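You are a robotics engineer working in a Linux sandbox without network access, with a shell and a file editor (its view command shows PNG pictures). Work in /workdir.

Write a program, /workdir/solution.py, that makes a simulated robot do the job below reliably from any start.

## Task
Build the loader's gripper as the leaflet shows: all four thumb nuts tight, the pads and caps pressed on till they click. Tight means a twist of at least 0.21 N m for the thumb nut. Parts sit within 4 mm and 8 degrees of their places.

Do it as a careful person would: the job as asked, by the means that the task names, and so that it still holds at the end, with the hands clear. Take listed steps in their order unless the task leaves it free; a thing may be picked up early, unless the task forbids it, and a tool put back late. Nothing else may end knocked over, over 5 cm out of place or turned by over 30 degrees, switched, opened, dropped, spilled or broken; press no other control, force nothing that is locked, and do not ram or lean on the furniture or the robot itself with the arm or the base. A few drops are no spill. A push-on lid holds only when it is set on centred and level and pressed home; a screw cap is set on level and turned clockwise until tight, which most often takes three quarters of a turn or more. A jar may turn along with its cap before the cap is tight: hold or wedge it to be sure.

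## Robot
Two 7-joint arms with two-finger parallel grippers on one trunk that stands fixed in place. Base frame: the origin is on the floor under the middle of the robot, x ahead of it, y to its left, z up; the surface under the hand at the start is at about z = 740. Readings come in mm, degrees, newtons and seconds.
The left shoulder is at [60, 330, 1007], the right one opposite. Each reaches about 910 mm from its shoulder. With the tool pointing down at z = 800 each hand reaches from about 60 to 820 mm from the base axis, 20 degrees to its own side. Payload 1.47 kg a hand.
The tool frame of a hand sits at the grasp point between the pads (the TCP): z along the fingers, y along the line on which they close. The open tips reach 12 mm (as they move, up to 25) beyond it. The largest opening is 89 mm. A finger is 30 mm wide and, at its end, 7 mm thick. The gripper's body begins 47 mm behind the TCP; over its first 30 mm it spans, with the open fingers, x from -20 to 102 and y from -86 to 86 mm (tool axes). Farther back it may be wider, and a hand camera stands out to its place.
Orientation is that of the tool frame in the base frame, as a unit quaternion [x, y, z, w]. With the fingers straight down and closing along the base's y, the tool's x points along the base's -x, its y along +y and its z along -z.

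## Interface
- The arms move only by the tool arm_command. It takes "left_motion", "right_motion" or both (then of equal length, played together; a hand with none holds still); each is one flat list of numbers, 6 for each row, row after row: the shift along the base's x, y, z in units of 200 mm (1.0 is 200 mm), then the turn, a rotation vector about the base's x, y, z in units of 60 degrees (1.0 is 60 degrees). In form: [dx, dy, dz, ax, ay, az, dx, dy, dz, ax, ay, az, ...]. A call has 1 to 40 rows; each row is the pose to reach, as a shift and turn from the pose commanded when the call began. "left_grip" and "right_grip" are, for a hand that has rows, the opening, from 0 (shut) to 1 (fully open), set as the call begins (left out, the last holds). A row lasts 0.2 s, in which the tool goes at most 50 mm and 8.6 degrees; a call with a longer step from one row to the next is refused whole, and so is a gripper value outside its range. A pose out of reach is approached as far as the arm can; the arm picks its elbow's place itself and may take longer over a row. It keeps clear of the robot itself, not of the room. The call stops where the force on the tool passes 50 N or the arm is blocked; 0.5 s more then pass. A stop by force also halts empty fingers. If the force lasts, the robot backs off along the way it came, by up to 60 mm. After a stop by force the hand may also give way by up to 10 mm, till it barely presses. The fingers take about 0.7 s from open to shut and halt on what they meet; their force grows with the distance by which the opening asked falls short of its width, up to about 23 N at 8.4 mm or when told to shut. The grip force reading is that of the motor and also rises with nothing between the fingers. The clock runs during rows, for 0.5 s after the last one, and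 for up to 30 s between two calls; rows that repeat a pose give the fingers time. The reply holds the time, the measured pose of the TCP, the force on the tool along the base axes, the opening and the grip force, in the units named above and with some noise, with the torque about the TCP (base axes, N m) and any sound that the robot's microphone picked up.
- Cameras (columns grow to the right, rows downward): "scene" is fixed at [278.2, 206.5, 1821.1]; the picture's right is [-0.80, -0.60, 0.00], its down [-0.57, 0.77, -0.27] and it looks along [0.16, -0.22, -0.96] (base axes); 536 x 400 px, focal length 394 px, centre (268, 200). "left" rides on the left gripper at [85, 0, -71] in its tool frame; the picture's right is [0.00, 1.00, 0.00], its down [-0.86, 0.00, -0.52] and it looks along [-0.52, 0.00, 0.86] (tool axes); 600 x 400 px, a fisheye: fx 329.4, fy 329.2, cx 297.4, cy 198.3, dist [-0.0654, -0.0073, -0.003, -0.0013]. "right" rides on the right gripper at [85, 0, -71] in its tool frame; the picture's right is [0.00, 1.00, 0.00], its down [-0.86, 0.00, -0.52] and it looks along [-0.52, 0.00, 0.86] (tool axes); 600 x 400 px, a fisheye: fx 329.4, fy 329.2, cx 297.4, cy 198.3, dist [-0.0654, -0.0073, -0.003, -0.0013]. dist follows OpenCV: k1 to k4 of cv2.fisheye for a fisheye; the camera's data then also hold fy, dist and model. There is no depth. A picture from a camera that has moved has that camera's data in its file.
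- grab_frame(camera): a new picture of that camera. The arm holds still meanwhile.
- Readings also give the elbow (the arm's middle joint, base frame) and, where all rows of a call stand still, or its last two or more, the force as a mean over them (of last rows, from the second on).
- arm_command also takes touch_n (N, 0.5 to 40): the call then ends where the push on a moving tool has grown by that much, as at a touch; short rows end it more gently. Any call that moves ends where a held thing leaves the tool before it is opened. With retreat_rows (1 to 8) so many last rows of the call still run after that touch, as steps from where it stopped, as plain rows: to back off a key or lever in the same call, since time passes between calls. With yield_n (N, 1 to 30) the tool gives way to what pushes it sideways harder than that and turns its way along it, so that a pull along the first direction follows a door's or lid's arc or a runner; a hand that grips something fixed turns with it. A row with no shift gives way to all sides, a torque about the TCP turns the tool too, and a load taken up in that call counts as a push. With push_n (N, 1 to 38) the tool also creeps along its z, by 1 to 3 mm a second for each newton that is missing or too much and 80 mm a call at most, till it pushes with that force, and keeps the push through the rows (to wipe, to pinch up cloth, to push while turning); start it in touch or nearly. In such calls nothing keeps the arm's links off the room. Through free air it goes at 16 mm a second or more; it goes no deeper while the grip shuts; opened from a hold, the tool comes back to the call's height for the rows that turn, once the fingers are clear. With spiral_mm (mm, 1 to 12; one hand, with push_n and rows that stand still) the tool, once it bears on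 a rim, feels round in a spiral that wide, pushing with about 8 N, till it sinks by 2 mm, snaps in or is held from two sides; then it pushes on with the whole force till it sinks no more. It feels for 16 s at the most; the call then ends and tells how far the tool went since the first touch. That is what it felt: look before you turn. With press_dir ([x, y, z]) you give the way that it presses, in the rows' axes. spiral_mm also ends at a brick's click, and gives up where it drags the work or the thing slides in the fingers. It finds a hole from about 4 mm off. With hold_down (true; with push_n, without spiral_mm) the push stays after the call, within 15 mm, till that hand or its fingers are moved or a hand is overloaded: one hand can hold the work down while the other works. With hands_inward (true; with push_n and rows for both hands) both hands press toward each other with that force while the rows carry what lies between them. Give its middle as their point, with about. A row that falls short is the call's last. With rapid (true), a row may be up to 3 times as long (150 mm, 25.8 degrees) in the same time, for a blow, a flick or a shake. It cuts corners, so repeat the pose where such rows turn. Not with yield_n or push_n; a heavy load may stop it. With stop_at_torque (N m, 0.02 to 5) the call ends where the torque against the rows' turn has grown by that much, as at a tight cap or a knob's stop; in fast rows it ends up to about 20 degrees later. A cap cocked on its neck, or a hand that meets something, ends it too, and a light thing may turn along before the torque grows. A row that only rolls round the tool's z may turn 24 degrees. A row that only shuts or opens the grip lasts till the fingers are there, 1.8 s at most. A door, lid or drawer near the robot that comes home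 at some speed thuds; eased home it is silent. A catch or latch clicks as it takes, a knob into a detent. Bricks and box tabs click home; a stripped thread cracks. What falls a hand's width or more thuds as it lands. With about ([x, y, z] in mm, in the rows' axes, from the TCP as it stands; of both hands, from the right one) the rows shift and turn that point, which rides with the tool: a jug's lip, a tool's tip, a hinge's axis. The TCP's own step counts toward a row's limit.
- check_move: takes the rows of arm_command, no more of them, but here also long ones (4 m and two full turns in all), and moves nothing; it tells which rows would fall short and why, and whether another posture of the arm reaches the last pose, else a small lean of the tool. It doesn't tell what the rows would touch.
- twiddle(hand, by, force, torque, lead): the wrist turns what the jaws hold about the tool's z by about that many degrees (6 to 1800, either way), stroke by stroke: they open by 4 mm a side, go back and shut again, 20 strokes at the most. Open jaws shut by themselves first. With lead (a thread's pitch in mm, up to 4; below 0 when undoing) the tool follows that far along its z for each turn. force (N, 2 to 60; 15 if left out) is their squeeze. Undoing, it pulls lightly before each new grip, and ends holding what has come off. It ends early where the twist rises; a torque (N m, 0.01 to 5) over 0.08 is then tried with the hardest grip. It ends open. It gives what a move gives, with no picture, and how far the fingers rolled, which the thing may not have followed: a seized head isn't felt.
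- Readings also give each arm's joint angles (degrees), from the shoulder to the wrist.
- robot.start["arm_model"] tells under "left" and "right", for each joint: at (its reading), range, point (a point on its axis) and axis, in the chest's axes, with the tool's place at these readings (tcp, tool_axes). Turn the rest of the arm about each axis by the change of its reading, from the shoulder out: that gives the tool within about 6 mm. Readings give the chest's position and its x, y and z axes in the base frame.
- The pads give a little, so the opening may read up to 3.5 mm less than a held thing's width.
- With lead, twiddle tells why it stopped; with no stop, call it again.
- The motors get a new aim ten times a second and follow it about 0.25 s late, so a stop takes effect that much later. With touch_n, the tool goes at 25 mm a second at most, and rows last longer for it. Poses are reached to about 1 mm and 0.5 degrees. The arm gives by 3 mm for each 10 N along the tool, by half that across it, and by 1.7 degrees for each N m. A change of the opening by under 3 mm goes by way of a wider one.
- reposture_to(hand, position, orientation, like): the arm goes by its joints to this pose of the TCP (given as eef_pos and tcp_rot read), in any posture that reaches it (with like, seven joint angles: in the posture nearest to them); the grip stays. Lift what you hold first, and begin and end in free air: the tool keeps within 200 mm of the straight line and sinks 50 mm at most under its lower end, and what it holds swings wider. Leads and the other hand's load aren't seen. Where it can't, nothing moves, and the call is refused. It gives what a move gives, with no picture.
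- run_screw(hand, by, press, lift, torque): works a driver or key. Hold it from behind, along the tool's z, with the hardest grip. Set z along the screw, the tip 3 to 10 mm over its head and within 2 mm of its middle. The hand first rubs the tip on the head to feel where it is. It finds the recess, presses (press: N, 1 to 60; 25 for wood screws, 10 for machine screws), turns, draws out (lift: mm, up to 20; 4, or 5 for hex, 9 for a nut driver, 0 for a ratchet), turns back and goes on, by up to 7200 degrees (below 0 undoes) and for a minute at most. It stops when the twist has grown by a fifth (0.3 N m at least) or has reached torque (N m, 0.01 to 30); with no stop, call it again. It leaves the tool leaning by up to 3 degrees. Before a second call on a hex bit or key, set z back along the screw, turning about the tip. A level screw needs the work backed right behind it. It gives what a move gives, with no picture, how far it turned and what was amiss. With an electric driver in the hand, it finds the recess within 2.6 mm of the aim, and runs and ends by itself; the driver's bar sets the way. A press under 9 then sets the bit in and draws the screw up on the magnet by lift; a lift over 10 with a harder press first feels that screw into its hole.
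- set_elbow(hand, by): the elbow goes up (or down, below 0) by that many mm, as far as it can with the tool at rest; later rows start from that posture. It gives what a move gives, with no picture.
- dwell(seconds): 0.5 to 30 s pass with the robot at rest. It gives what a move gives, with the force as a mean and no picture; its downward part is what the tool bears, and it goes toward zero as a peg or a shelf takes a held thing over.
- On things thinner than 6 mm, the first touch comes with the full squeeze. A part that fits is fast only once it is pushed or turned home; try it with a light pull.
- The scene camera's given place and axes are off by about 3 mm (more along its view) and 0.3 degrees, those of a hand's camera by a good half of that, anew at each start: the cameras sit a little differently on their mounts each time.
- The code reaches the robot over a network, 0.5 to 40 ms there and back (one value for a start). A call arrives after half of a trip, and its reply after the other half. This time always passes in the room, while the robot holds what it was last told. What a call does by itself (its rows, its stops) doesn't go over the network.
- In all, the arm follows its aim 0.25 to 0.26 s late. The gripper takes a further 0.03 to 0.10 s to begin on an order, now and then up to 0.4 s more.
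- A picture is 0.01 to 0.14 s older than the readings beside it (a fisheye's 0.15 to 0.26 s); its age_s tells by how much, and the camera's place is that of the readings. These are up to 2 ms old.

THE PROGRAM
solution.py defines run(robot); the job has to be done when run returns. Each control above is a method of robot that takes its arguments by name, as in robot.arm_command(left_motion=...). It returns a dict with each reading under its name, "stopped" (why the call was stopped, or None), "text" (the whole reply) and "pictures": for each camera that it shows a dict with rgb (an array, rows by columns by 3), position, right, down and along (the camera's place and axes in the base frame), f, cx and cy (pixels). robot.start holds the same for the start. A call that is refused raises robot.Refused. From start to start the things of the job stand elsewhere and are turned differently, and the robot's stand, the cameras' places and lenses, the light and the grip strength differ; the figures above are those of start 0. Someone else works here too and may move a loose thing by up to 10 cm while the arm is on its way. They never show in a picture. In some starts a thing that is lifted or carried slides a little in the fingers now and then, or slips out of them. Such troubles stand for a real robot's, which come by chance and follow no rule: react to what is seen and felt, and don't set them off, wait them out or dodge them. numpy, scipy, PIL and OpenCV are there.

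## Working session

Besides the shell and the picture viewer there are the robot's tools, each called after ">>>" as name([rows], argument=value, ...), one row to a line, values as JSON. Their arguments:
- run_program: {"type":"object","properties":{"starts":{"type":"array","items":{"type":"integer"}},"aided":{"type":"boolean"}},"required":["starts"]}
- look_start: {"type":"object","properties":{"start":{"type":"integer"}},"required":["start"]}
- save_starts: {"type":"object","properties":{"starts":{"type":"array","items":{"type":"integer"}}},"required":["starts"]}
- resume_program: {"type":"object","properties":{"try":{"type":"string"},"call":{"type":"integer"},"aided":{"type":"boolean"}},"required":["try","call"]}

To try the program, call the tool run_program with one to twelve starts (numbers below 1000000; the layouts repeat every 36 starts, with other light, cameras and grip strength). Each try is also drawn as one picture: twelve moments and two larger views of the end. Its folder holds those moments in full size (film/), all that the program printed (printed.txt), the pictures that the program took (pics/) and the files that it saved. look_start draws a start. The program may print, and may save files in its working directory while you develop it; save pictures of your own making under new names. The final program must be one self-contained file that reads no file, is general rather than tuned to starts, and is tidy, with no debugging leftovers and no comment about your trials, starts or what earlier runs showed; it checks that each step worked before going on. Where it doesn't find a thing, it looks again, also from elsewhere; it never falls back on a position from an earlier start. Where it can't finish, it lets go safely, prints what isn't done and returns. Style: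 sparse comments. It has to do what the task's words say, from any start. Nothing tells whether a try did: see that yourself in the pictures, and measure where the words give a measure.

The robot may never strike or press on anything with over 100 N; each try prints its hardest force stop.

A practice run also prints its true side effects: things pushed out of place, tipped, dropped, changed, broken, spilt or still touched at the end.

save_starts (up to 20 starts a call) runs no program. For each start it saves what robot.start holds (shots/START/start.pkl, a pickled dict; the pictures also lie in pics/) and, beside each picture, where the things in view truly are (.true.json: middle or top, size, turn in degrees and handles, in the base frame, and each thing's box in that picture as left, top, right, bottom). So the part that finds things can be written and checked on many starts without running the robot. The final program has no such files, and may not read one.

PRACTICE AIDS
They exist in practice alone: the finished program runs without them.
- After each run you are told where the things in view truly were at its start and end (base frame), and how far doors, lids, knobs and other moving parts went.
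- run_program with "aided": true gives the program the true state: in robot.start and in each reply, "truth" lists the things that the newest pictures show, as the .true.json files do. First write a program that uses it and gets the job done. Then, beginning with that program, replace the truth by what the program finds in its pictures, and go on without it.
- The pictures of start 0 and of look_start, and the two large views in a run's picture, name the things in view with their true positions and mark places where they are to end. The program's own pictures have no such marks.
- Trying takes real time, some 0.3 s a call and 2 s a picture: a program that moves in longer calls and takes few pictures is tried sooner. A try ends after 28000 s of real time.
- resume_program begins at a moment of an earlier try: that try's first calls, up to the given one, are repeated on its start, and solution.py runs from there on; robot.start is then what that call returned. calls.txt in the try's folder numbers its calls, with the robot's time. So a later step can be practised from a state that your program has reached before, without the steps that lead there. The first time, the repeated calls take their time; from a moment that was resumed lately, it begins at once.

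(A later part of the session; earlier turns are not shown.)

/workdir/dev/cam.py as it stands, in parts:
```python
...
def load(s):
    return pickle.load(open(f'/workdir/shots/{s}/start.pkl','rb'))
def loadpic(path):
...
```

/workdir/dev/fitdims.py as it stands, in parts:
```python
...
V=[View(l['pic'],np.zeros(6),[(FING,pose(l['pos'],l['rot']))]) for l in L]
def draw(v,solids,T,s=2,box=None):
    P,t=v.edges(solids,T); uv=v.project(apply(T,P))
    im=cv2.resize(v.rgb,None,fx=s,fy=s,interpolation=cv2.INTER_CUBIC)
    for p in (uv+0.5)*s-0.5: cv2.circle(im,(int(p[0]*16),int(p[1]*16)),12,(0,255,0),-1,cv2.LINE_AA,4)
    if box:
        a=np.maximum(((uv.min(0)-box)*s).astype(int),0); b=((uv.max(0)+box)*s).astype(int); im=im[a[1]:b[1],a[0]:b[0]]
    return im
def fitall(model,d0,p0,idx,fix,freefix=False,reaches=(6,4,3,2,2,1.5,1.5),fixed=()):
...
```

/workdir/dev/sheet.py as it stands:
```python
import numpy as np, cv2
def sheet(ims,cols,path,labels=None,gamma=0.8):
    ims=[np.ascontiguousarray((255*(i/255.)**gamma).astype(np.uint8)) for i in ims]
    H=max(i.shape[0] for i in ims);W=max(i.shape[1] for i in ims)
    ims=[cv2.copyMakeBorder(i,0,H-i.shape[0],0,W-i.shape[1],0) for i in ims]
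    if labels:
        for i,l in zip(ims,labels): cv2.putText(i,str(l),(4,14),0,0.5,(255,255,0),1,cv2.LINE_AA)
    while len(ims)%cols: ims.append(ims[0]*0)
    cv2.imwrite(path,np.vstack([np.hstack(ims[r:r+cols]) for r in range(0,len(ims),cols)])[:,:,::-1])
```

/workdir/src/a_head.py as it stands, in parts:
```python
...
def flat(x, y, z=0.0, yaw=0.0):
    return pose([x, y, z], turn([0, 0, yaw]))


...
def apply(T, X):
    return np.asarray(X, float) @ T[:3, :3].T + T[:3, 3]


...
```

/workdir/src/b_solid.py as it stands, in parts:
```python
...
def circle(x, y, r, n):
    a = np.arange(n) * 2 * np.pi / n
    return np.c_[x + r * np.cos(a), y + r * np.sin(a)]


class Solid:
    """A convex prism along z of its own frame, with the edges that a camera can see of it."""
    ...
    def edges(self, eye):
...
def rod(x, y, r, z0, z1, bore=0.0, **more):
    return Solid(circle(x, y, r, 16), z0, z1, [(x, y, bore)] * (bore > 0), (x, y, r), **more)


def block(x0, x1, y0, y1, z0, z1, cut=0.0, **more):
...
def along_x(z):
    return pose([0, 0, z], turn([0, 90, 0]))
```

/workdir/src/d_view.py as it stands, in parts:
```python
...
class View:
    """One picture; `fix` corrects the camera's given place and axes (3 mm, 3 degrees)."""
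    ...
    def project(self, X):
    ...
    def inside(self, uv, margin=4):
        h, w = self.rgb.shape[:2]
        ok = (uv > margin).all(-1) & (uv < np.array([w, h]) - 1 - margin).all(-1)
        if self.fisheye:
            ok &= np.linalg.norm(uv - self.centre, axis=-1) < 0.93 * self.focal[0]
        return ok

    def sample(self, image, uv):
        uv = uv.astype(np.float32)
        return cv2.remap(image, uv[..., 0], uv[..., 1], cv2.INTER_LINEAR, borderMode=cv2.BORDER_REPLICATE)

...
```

View /workdir/v/a.png

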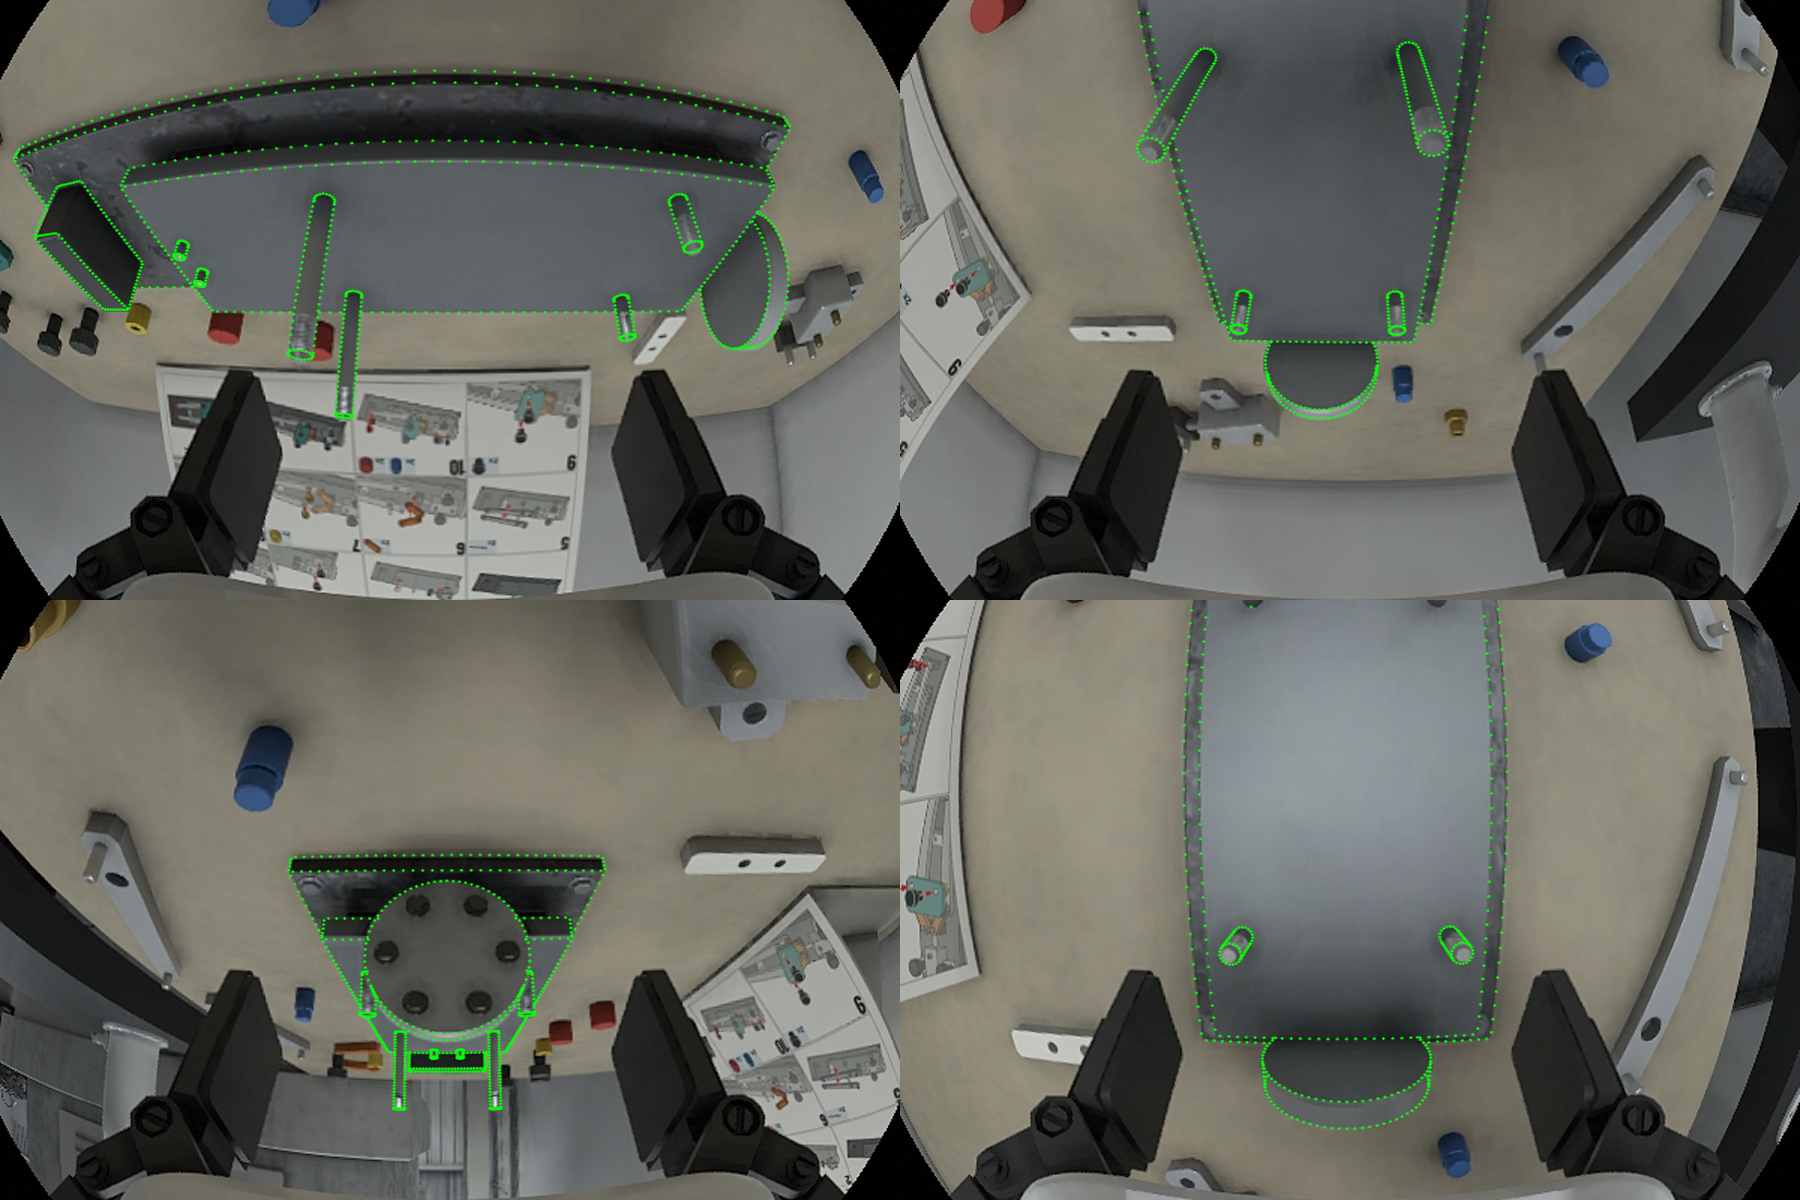

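View /workdir/v/b.png

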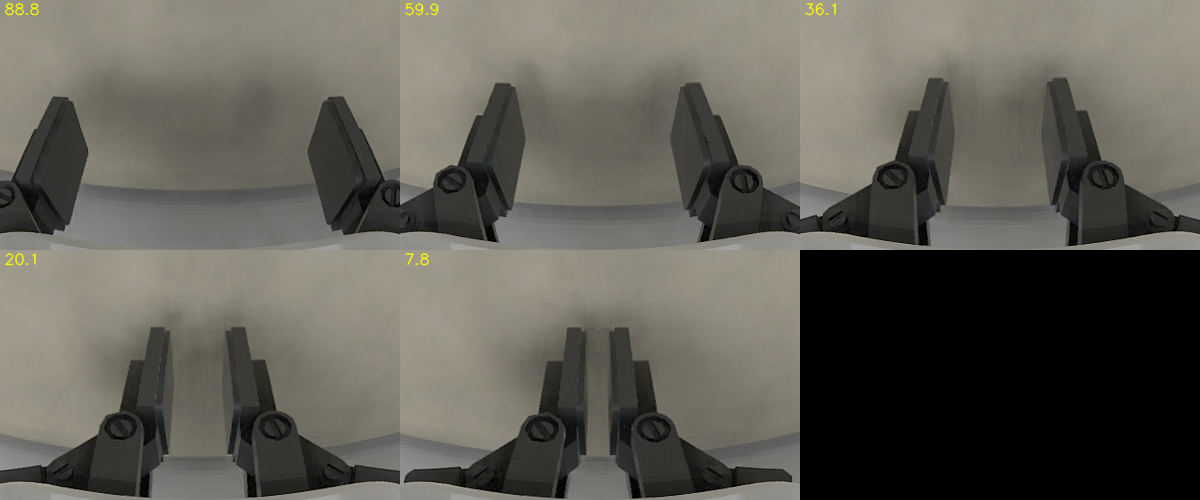

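```bash
cd /workdir/dev; cat > t.py <<'E'
from fitdims import *
d=dict(s0=-195,s1=185,sy=70,sz=8,p0=-179,p1=87,py=55,pz0=23,pz=33,r0=140,r1=162,ry=40,rz=42,fr=33,f0=-192,f1=-180,fz=44,posty=36,postr=4,postz=94,studx=-135,study=40,studr=4,studz=55,dowx=74,dowy=12,dowr=3,dowz=40)
fix=dict(left=np.array([-.119,.532,-1.749,-.206,.051,.002]),right=np.zeros(6))
S,T,fix=fitall(fixture,d,[575,-25,-90],[27,28,29,31,32,33],fix,True,(8,6,4,3,2,2,1.5),fixed=[k for k in d if k[0]!='r'])
fix['left']=np.array([-.119,.532,-1.749,-.206,.051,.002])
pickle.dump(fix,open('fix0.pkl','wb'))
ims=[]
def go(name,m,d,p,idx,fixed=()):
    print(name); S,T,_=fitall(m,d,p,idx,fix,False,(5,4,3,2,2,1.5),fixed); ims.append(draw(V[idx[0]],S,T,2.5 if name in('cyl','cover') else 1.2 if name=='lever' else 4,6))
go('rail',lambda d:[block(-d['w'],d['w'],-d['l'],d['l'],0,d['h'],d['c'],holes=[(0,s*d['y'],d['r']) for s in(1,-1)])],dict(w=9,l=45,h=10,c=4,y=12,r=3.5),[727,183,-86],[14,15,16])
go('link',lambda d:[block(-d['l'],d['l'],-d['w'],d['w'],0,d['h'],d['c'],holes=[(s*d['y'],0,d['r']) for s in(1,-1)])],dict(w=9,l=31,h=12,c=5.5,y=22.2,r=4.5),[466,-237,-158],[35,36,37])
go('cover',lambda d:[block(-d['w'],d['w'],-d['l'],d['l'],0,d['h'],d['c'],holes=[(d['x'],s*d['y'],d['r']) for s in(1,-1)])],dict(w=28,l=52,h=10,c=8,y=36,x=14,r=4.7),[586,-367,11],[41,42,43])
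def lever(d):
    a,b,w,v,c,e=d['a'],d['b'],d['w'],d['v'],d['c'],d['e']
    return [Solid([(a,-w+c),(a+c,-w),(d['k'],-w),(b-e,-v),(b,-v+e),(b,v-e),(b-e,v),(d['k'],w),(a+c,w),(a,w-c)],0,d['h'],[(0,0,d['r'])]),rod(d['p1'],0,d['r1'],d['h'],d['h1']),rod(d['p2'],0,d['r2'],d['h'],d['h2'])]
y=np.radians(-109)
go('lever',lever,dict(a=-42.5,b=162.5,w=12,v=9,c=6,e=5,k=20,h=10,r=7.5,p1=-32.5,p2=151,r1=4,r2=4,h1=30,h2=24),[388-60*np.cos(y),117-60*np.sin(y),-109],[25,23,24,26],['k'])
def cyl(d):
    return [block(d['b0'],d['b1'],-d['bw'],d['bw'],0,d['bh']),block(-d['ew'],d['ew'],-d['el'],d['el'],0,d['eh'],d['c'],holes=[(0,s*d['hy'],d['hr']) for s in(1,-1)]),
      rod(0,0,d['rr'],d['b1'],d['c0'],frame=along_x(d['rz'])),block(d['c0'],d['c1'],-d['cw'],d['cw'],0,d['ch']),rod(d['q0'],0,d['qr'],d['bh'],d['qh']),rod(d['q1'],0,d['qr'],d['bh'],d['qh'])]+[rod(d['px'],s*d['py'],d['pr'],d['ch'],d['ph']) for s in(1,-1)]
y=np.radians(20)
go('cyl',cyl,dict(b0=-33,b1=35,bw=18,bh=24,ew=12.5,el=52,eh=12,c=4,hy=40,hr=4.6,rr=4.5,rz=13,c0=61,c1=77,cw=20,ch=22,q0=-21,q1=23,qr=4,qh=36,px=69,py=13,pr=4,ph=42),[676-22*np.cos(y),316-22*np.sin(y),20],[11,10,12,13])
go('bush',lambda d:[rod(0,0,d['r0'],0,d['h0']),rod(0,0,d['r1'],d['h0'],d['h1'],d['b'])],dict(r0=11,h0=10,r1=7,h1=22,b=4.6),[457,325,0],[17,18,19])
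go('cap',lambda d:[rod(0,0,d['r0'],0,d['h0']),rod(0,0,d['r1'],d['h0'],d['h1'])],dict(r0=8,h0=16,r1=6.7,h1=26),[516,241,0],[20,21,22])
go('sleeve',lambda d:[rod(0,0,d['r0'],0,d['h0'],d['b'])],dict(r0=10,h0=18,b=4.7),[479,-305,0],[38,39,40])
go('nut',lambda d:[rod(0,0,d['r0'],0,d['h0']),rod(0,0,d['r1'],d['h0'],d['h1'])],dict(r0=7.5,h0=22,r1=14,h1=36),[695,-282,0],[44,45,46])
go('pad',lambda d:[rod(0,0,d['r0'],0,d['h0'])],dict(r0=12,h0=22),[690,-134,0],[47,48,49])
sheet([cv2.resize(i,None,fx=min(1,400/max(i.shape)),fy=min(1,400/max(i.shape)),interpolation=cv2.INTER_AREA) for i in ims],4,'../v/a.png')
E
python3 t.py
```

```text
pose [574.26 -25.32 -89.68] median res 0.435 per view [0.38, 0.31, 0.49, 0.66, 0.3, 0.69]
   r0=138.98(0.04) r1=161.45(0.05) ry=38.85(0.04) rz=40.98(0.06)
[-0.119  0.532 -1.749 -0.206  0.051  0.002 -0.059  0.858 -0.457  0.059
  0.184 -0.24 ] [1.    1.    1.    0.15  0.15  0.15  0.042 0.053 0.024 0.016 0.012 0.01 ]
rail
pose [726.95 183.18 -86.48] median res 0.277 per view [0.18, 0.99, 0.13]
   w=8.96(0.03) l=44.80(0.06) h=10.64(0.05) c=3.18(0.10) y=11.99(0.04) r=3.53(0.03)
link
pose [ 465.54 -236.65 -157.31] median res 0.349 per view [0.59, 0.28, 0.28]
   w=8.79(0.03) l=30.81(0.06) h=13.31(0.04) c=4.95(0.09) y=22.12(0.04) r=4.62(0.03)
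cover
pose [ 585.37 -367.06   11.64] median res 0.245 per view [0.32, 0.38, 0.16]
   w=27.78(0.02) l=51.68(0.04) h=11.44(0.04) c=7.87(0.07) y=35.95(0.05) x=14.00(0.05) r=4.63(0.03)
lever
pose [ 406.75  173.75 -108.46] median res 0.294 per view [0.2, 0.3, 0.25, 0.5]
   a=-42.53(0.10) b=161.54(0.13) w=11.84(0.02) v=8.62(0.04) c=5.64(0.14) e=5.58(0.17) h=12.52(0.04) r=7.52(0.03) p1=-32.03(0.06) p2=149.90(0.07) r1=3.98(0.03) r2=3.93(0.04) h1=29.93(0.16) h2=24.05(0.13)
cyl
pose [656.48 309.55  19.75] median res 0.365 per view [0.42, 0.32, 0.31, 0.55]
   b0=-32.63(0.07) b1=34.37(0.06) bw=16.63(0.04) bh=24.77(0.14) ew=12.82(0.03) el=51.59(0.05) eh=12.38(0.05) c=4.93(0.08) hy=39.97(0.04) hr=4.57(0.03) rr=5.00(0.04) rz=16.47(0.10) c0=57.88(0.05) c1=75.16(0.05) cw=21.60(0.04) ch=22.99(0.07) q0=-21.91(0.07) q1=22.17(0.05) qr=3.93(0.03) qh=33.40(0.08) px=66.97(0.04) py=12.98(0.03) pr=3.96(0.02) ph=38.21(0.08)
bushTraceback (most recent call last):
  File "/workdir/dev/t.py", line 23, in <module>
    go('bush',lambda d:[rod(0,0,d['r0'],0,d['h0']),rod(0,0,d['r1'],d['h0'],d['h1'],d['b'])],dict(r0=11,h0=10,r1=7,h1=22,b=4.6),[457,325,0],[17,18,19])
    ~~^^^^^^^^^^^^^^^^^^^^^^^^^^^^^^^^^^^^^^^^^^^^^^^^^^^^^^^^^^^^^^^^^^^^^^^^^^^^^^^^^^^^^^^^^^^^^^^^^^^^^^^^^^^^^^^^^^^^^^^^^^^^^^^^^^^^^^^^^^^^^^^^
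  File "/workdir/dev/t.py", line 9, in go
    print(name); S,T,_=fitall(m,d,p,idx,fix,False,(5,4,3,2,2,1.5),fixed); ims.append(draw(V[idx[0]],S,T,2.5 if name in('cyl','cover') else 1.2 if name=='lever' else 4,6))
                       ~~~~~~^^^^^^^^^^^^^^^^^^^^^^^^^^^^^^^^^^^^^^^^^^^
  File "/workdir/dev/fitdims.py", line 22, in fitall
    S,T=un(x); obs=[]
        ~~^^^
  File "/workdir/dev/fitdims.py", line 20, in un
    return model({**d0,**dict(zip(names,x[3:n]))}),flat(x[0],x[1],TABLE,x[2])
           ~~~~~^^^^^^^^^^^^^^^^^^^^^^^^^^^^^^^^^^
  File "/workdir/dev/t.py", line 23, in <lambda>
    go('bush',lambda d:[rod(0,0,d['r0'],0,d['h0']),rod(0,0,d['r1'],d['h0'],d['h1'],d['b'])],dict(r0=11,h0=10,r1=7,h1=22,b=4.6),[457,325,0],[17,18,19])
                                                   ~~~^^^^^^^^^^^^^^^^^^^^^^^^^^^^^^^^^^^^
  File "<string>", line 72, in rod
TypeError: can't multiply sequence by non-int of type 'numpy.bool'
```

View /workdir/v/a.png

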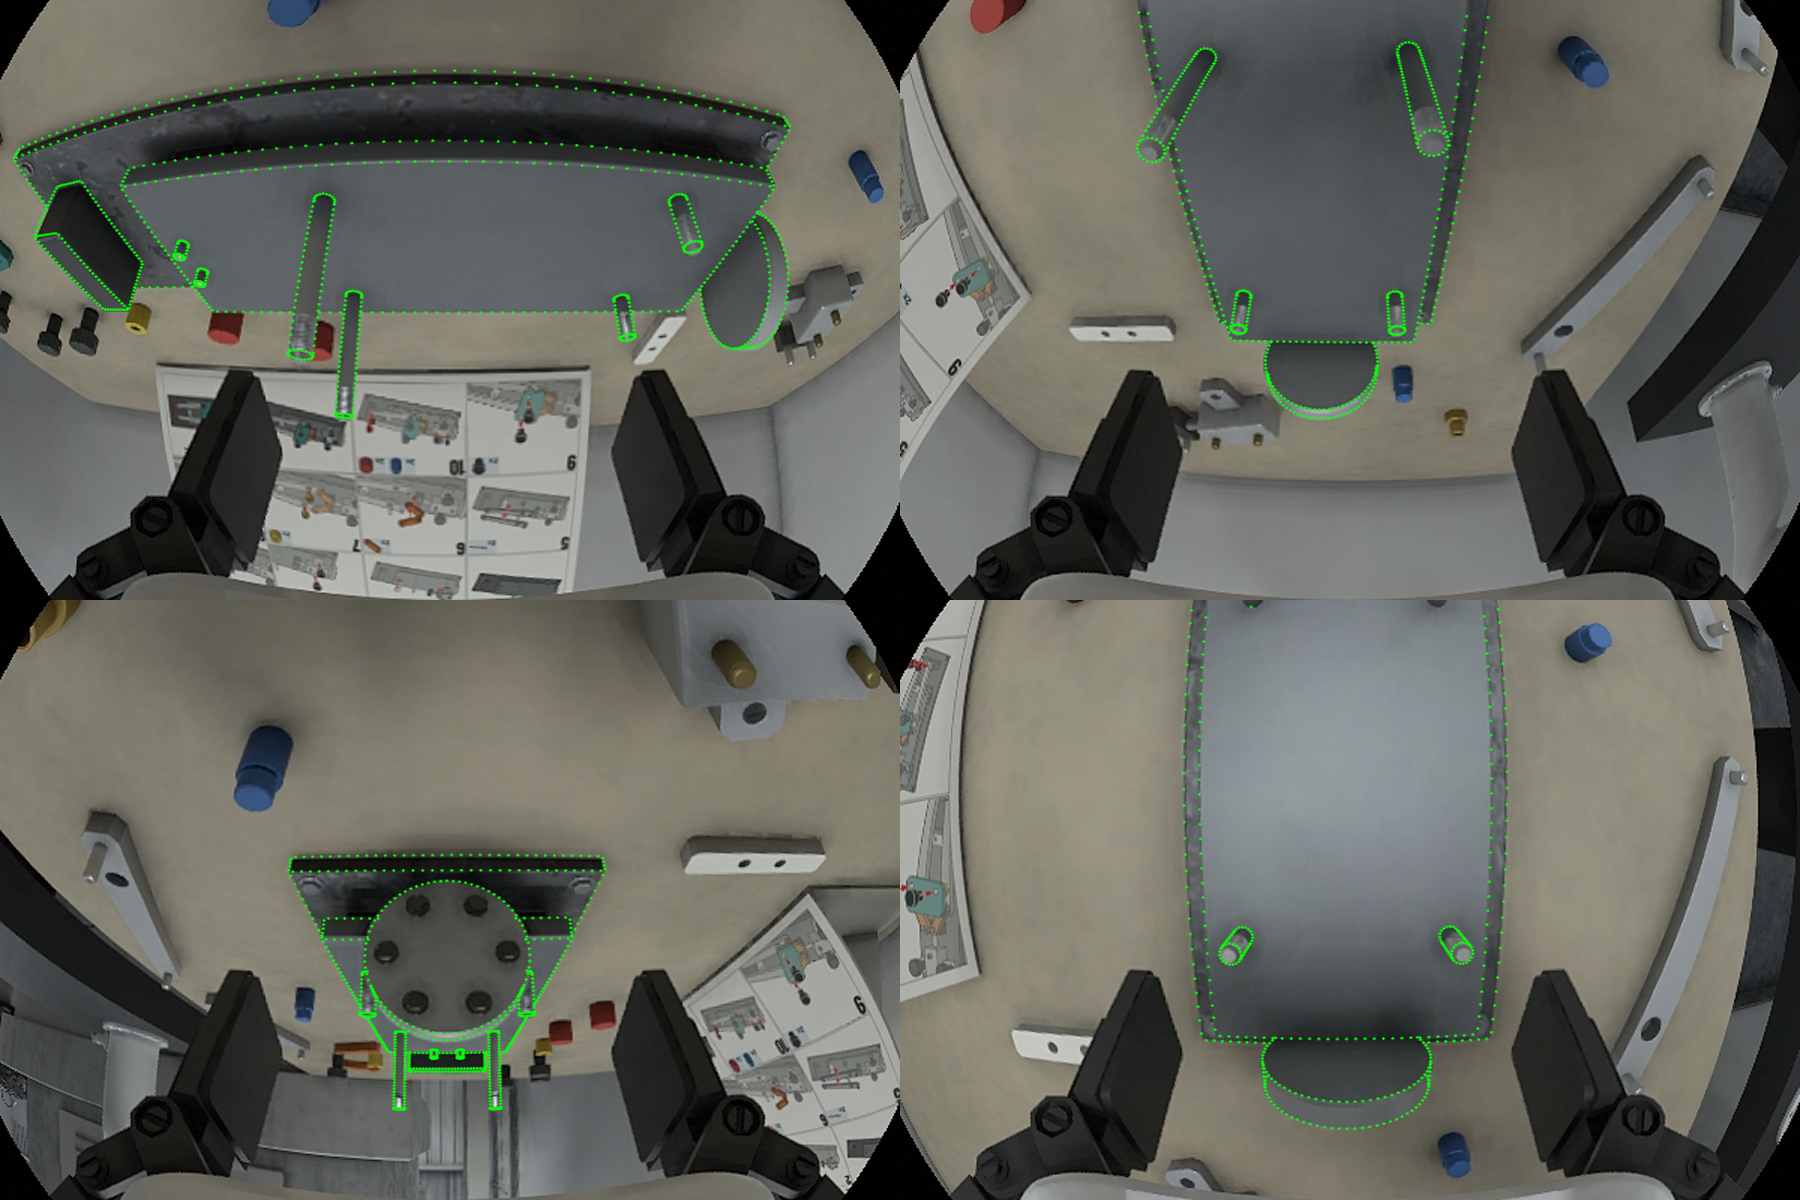

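```bash
cd /workdir/dev; sed -i 's/\[(x, y, bore)\] \* (bore > 0)/[(x, y, bore)] if bore else []/' ../src/b_solid.py; python3 t.py | tail -15
```

```text
bush
pose [457.42 324.87  -0.  ] median res 0.375 per view [0.27, 0.49, 0.42]
   r0=10.86(0.03) h0=10.14(0.10) r1=6.93(0.03) h1=22.92(0.06) b=4.51(0.04)
cap
pose [516.49 241.82  -0.  ] median res 0.291 per view [0.35, 0.27, 0.3]
   r0=7.78(0.03) h0=17.20(0.10) r1=6.43(0.03) h1=26.01(0.07)
sleeve
pose [ 479.01 -305.46   -0.  ] median res 0.643 per view [0.69, 0.61, 0.64]
   r0=9.54(0.03) h0=19.33(0.07) b=4.57(0.05)
nut
pose [ 6.9466e+02 -2.8251e+02 -1.0000e-02] median res 0.409 per view [0.54, 0.31, 0.38]
   r0=7.45(0.05) h0=23.73(0.16) r1=14.20(0.03) h1=35.88(0.08)
pad
pose [ 690.02 -134.3    -0.  ] median res 0.716 per view [0.67, 0.74, 0.73]
   r0=11.61(0.03) h0=22.95(0.09)
```

```bash
cd /workdir/dev; cat > t2.py <<'E'
from fitdims import *
fix=pickle.load(open('fix0.pkl','rb'))
def cyl(d):
    return [block(d['b0'],d['b1'],-d['bw'],d['bw'],0,d['bh']),block(-d['ew'],d['ew'],-d['el'],d['el'],0,d['eh'],d['c'],holes=[(0,s*d['hy'],d['hr']) for s in(1,-1)]),
      rod(0,0,d['rr'],d['b1'],d['c0'],frame=along_x(d['rz'])),block(d['c0'],d['c1'],-d['cw'],d['cw'],0,d['ch']),rod(d['q0'],0,d['qr'],d['bh'],d['qh']),rod(d['q1'],0,d['qr'],d['bh'],d['qh'])]+[rod(d['px'],s*d['py'],d['pr'],d['ch'],d['ph']) for s in(1,-1)]
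S,T,_=fitall(cyl,dict(b0=-34,b1=34,bw=17,bh=26,ew=13,el=52,eh=12,c=5,hy=40,hr=4.6,rr=5,rz=15,c0=58,c1=76,cw=22,ch=22,q0=-22,q1=22,qr=4,qh=38,px=67,py=13,pr=4,ph=42),[656.48,309.55,19.75],[10,11,12,13],fix,False,(2,1.5,1.5))
sheet([draw(V[i],S,T,3,8) for i in (11,12)],2,'../v/a.png')
E
python3 t2.py
```

```text
pose [656.49 309.56  19.75] median res 0.378 per view [0.31, 0.55, 0.31, 0.55]
   b0=-33.41(0.06) b1=34.17(0.06) bw=16.23(0.03) bh=27.73(0.11) ew=12.83(0.03) el=51.59(0.05) eh=12.38(0.05) c=4.95(0.08) hy=39.97(0.04) hr=4.57(0.03) rr=5.04(0.05) rz=15.29(0.16) c0=57.86(0.05) c1=75.15(0.05) cw=21.60(0.04) ch=23.04(0.07) q0=-21.93(0.06) q1=22.12(0.06) qr=3.92(0.03) qh=36.53(0.11) px=66.81(0.05) py=13.04(0.03) pr=3.93(0.02) ph=42.19(0.13)
```

View /workdir/v/a.png

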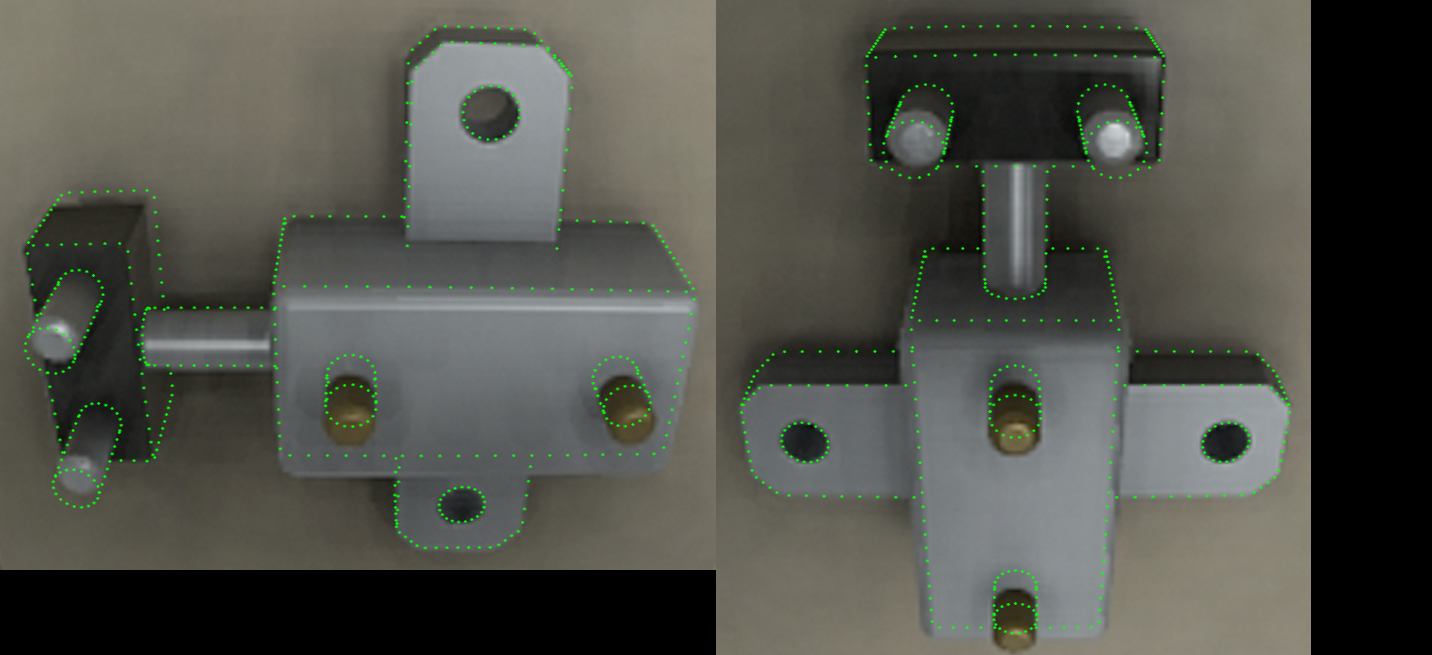

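```bash
cd /workdir/dev; sed -i "s/bh=26/bh=32/;s/qh=38/qh=42/;s/ph=42/ph=39,cb=6/;s/d\['cw'\],0,d\['ch'\]/d['cw'],d['cb'],d['ch']/;s/(2,1.5,1.5)/(3,2,1.5,1.5)/" t2.py; python3 t2.py; cd ..
```

```text
pose [656.47 309.6   19.72] median res 0.379 per view [0.3, 0.47, 0.26, 0.57]
   b0=-33.28(0.05) b1=33.53(0.05) bw=17.08(0.03) bh=32.49(0.06) ew=12.83(0.03) el=51.63(0.05) eh=12.37(0.05) c=4.93(0.08) hy=39.99(0.04) hr=4.57(0.03) rr=5.02(0.04) rz=16.55(0.10) c0=57.88(0.05) c1=75.21(0.05) cw=21.61(0.03) ch=22.97(0.07) q0=-21.96(0.05) q1=22.05(0.05) qr=3.83(0.02) qh=41.65(0.08) px=66.98(0.04) py=12.97(0.03) pr=3.96(0.02) ph=38.13(0.08) cb=6.24(0.13)
```

```bash
cd /workdir; cat > src/c_models.py <<'E'


# ---------------------------------------------------------------- the kit (mm, each in its own frame, foot at z = 0)

SIDES = (1, -1)
PLATE = 32.0
STUD_X, STUD_Y, STUD_TOP = -135.0, 40.0, 54.0
POST_Y, POST_TOP = 36.0, 93.0
DOWEL_X, DOWEL_Y, DOWEL_TOP = 74.0, 12.0, 39.0
LINK = 44.4

FIXTURE = [
    block(-195, 185, -70, 70, 0, 7),
    block(-179, 87, -55, 55, 22, PLATE),
    block(140, 162, -39.5, 39.5, 7, 40.5),
    rod(0, 0, 33, -192, -180, frame=along_x(43)),
    *(rod(0, s * POST_Y, 4, PLATE, POST_TOP) for s in SIDES),
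    *(rod(STUD_X, s * STUD_Y, 4, PLATE, STUD_TOP) for s in SIDES),
    *(rod(DOWEL_X, s * DOWEL_Y, 2.8, PLATE, DOWEL_TOP) for s in SIDES),
]

SHAPES = {
    "slide rail": [block(-45, 45, -9, 9, 0, 10, 3, holes=[(s * DOWEL_Y, 0, 3.6) for s in SIDES])],
    "air cylinder": [
        block(-33.6, 33.6, -17.2, 17.2, 0, 32),
        block(-13, 13, -52, 52, 0, 12, 5, holes=[(0, s * STUD_Y, 4.6) for s in SIDES]),
        rod(0, 0, 5, 34, 58, frame=along_x(16)),
        block(58, 75.6, -21.8, 21.8, 6, 22.3),
        *(rod(s * 22, 0, 3.9, 32, 41.2) for s in SIDES),
        *(rod(67, s * 13, 4, 22, 37.5) for s in SIDES),
    ],
    "thumb nut": [rod(0, 0, 7.5, 0, 23), rod(0, 0, 14.1, 23, 35.6)],
    "flanged bush": [rod(0, 0, 11, 0, 10), rod(0, 0, 7, 10, 22, 4.6)],
    "finger lever": [
        Solid([(-43, -6), (-37, -12), (20, -12), (156.5, -8.8), (162, -3.3), (162, 3.3), (156.5, 8.8),
               (20, 12), (-37, 12), (-43, 6)], 0, 12, [(0, 0, 7.6)]),
        rod(-32, 0, 4, 12, 29.4),
        rod(150, 0, 4, 12, 23.5),
    ],
    "toggle link": [block(-31.1, 31.1, -9, 9, 0, 12, 5, holes=[(s * LINK / 2, 0, 4.6) for s in SIDES])],
    "spacer sleeve": [rod(0, 0, 9.9, 0, 18, 4.6)],
    "cover plate": [block(-28, 28, -52, 52, 0, 10, 8, holes=[(14, s * POST_Y, 4.6) for s in SIDES])],
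    "port cap": [rod(0, 0, 7.9, 0, 16.7), rod(0, 0, 6.5, 16.7, 25.7)],
    "jaw pad": [rod(0, 0, 11.9, 0, 22)],
}
E
cat > dev/common.py <<'E'
import pickle,sys,json,glob,os
for _f in sorted(glob.glob('/workdir/src/[a-e]*_*.py')): exec(compile(open(_f).read(),_f,'exec'))
from sheet import sheet
def load(s): return pickle.load(open(f'/workdir/shots/{s}/start.pkl','rb'))
def loadpic(path):
    p=json.load(open(path[:-4]+'.json')); p['rgb']=cv2.imread(path)[:,:,::-1].copy(); return p
def truthpose(t):
    c=t['centre']; n=t['name']; T=flat(c[0],c[1],TABLE,t['yaw'])
    if n=='slide rail': T=T@flat(0,0,0,90)
    if n=='air cylinder': T=T@flat(-21,0)
    if n=='finger lever': T=T@flat(-59.5,0)
    return T
def truths(s,cam=None):
    seen={}
    for f in glob.glob(f'/workdir/shots/{s}/pics/*{cam or ""}.true.json'):
        for t in json.load(open(f))['things']:
            if cam is None or 'box' in t: seen[(t['name'],tuple(t['centre']))]=t
    return list(seen.values())
def draw(v,things,s=2,box=None,col=(0,255,0)):
    im=cv2.resize(v.rgb,None,fx=s,fy=s,interpolation=cv2.INTER_CUBIC); A=[]
    for solids,T in things:
        P,t=v.edges(solids,T); uv=v.project(apply(T,P)); A.append(uv)
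        for p in (uv+0.5)*s-0.5: cv2.circle(im,(int(p[0]*16),int(p[1]*16)),10,col,-1,cv2.LINE_AA,4)
    if box:
        uv=np.vstack(A); a=np.maximum(((uv.min(0)-box)*s).astype(int),0); b=((uv.max(0)+box)*s).astype(int); im=im[a[1]:b[1],a[0]:b[0]]
    return im
E
cd dev; cat > t.py <<'E'
from common import *
import collections
D=collections.defaultdict(list); tab=[]
for s in range(20):
    d=load(s)
    for cam in ('left','right','scene'):
        v=View(d['pictures'][cam],np.zeros(6))
        lg=np.log(cv2.GaussianBlur(v.rgb.astype(np.float32),(0,0),.8)+3)
        F=np.dstack([lg[...,0]-lg[...,1],lg[...,2]-lg[...,1],lg.mean(2)])
        g=np.stack(np.meshgrid(np.arange(380,760,10.),np.arange(-450,450,10.),[740.]),-1).reshape(-1,3)
        uv=v.project(g); uv=uv[v.inside(uv)]; f=v.sample(F,uv[None])[0]
        k=f[:,1]<np.percentile(f[:,1],50); ref=np.median(f[k],0); k=np.abs(f[:,:2]-ref[:2]).max(1)<.05; ref=np.median(f[k],0)
        tab.append(np.r_[ref,k.mean()]); 
        if cam=='scene': continue
        D['table'].append(f[k]-ref)
        for t in truths(s,cam):
            T=truthpose(t); m=np.zeros(v.rgb.shape[:2],np.uint8)
            if np.abs(v.project(T[:3,3])-[300,120]).max()>130 and not (v.project(T[:3,3])[1]<230 and abs(v.project(T[:3,3])[0]-300)<250): continue
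            for so in SHAPES[t['name']]: cv2.fillConvexPoly(m,cv2.convexHull(np.round(v.project(apply(T,so.corners))).astype(np.int32)),1)
            m=cv2.erode(m,np.ones((5,5),np.uint8))
            D[t['name']].append(F[m>0]-ref)
tab=np.array(tab); print(np.round(np.percentile(tab,[0,10,50,90,100],axis=0),2))
for k,v in D.items():
    v=np.vstack(v); print(f'{k:14}',len(v),*[np.round(np.percentile(v[:,i],[2,10,50,90,98]),2) for i in range(3)])
im=np.zeros((700,800,3),np.uint8)
cols={'table':(120,110,80),'slide rail':(255,255,255),'air cylinder':(150,150,150),'thumb nut':(200,0,200),'flanged bush':(150,110,30),'finger lever':(100,200,255),'toggle link':(255,120,0),'spacer sleeve':(255,255,0),'cover plate':(0,200,160),'port cap':(0,60,255),'jaw pad':(255,0,0)}
for k,v in D.items():
    v=np.vstack(v); v=v[np.random.permutation(len(v))[:2500]]
    x=np.clip((v[:,0]*280+380).astype(int),0,799); y=np.clip((300-v[:,1]*280).astype(int),0,699); im[y,x]=cols[k]
cv2.imwrite('../v/a.png',cv2.dilate(im,np.ones((2,2)))[:,:,::-1])
E
python3 t.py
```

```text
[[-0.02 -0.22  4.6   0.36]
 [ 0.04 -0.19  4.71  0.52]
 [ 0.08 -0.16  4.86  0.67]
 [ 0.11 -0.13  5.05  0.7 ]
 [ 0.16 -0.1   5.2   0.72]]
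table          90426 [-0.01 -0.01  0.    0.01  0.01] [-0.02 -0.01  0.    0.01  0.03] [-0.46 -0.13  0.    0.07  0.11]
flanged bush   5115 [0.07 0.1  0.14 0.19 0.26] [-1.16 -0.73 -0.5  -0.33 -0.21] [-1.57 -0.95 -0.57 -0.2  -0.05]
finger lever   111577 [-0.09 -0.08 -0.08 -0.06 -0.02] [0.07 0.13 0.17 0.18 0.18] [-0.64 -0.17  0.23  0.47  0.51]
toggle link    17904 [0.27 0.36 0.45 0.53 0.73] [-0.89 -0.62 -0.45 -0.31 -0.19] [-1.47 -0.97 -0.34 -0.06  0.03]
spacer sleeve  3549 [0.04 0.05 0.08 0.14 0.21] [-2.08 -1.36 -0.81 -0.54 -0.4 ] [-1.63 -1.07 -0.37 -0.01  0.09]
cover plate    23392 [-0.98 -0.93 -0.82 -0.66 -0.43] [0.07 0.12 0.14 0.15 0.16] [-0.97 -0.56 -0.44 -0.18 -0.07]
port cap       3429 [-0.56 -0.52 -0.43 -0.27 -0.1 ] [0.24 0.46 0.59 0.65 0.67] [-1.2  -1.04 -0.6  -0.17 -0.08]
air cylinder   28475 [-0.09 -0.08 -0.07 -0.03  0.01] [-0.05  0.07  0.16  0.17  0.18] [-1.35 -1.04 -0.11  0.12  0.23]
slide rail     13871 [-0.07 -0.06 -0.06 -0.05 -0.03] [0.07 0.1  0.11 0.13 0.14] [-0.3   0.1   0.41  0.5   0.54]
jaw pad        5392 [0.43 0.75 0.89 1.01 1.07] [-0.09 -0.06  0.03  0.05  0.07] [-1.55 -1.38 -0.57 -0.42 -0.38]
thumb nut      3391 [-0.11 -0.1  -0.08 -0.02  0.02] [-0.03  0.04  0.15  0.17  0.18] [-1.81 -1.5  -0.88 -0.57 -0.41]
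```

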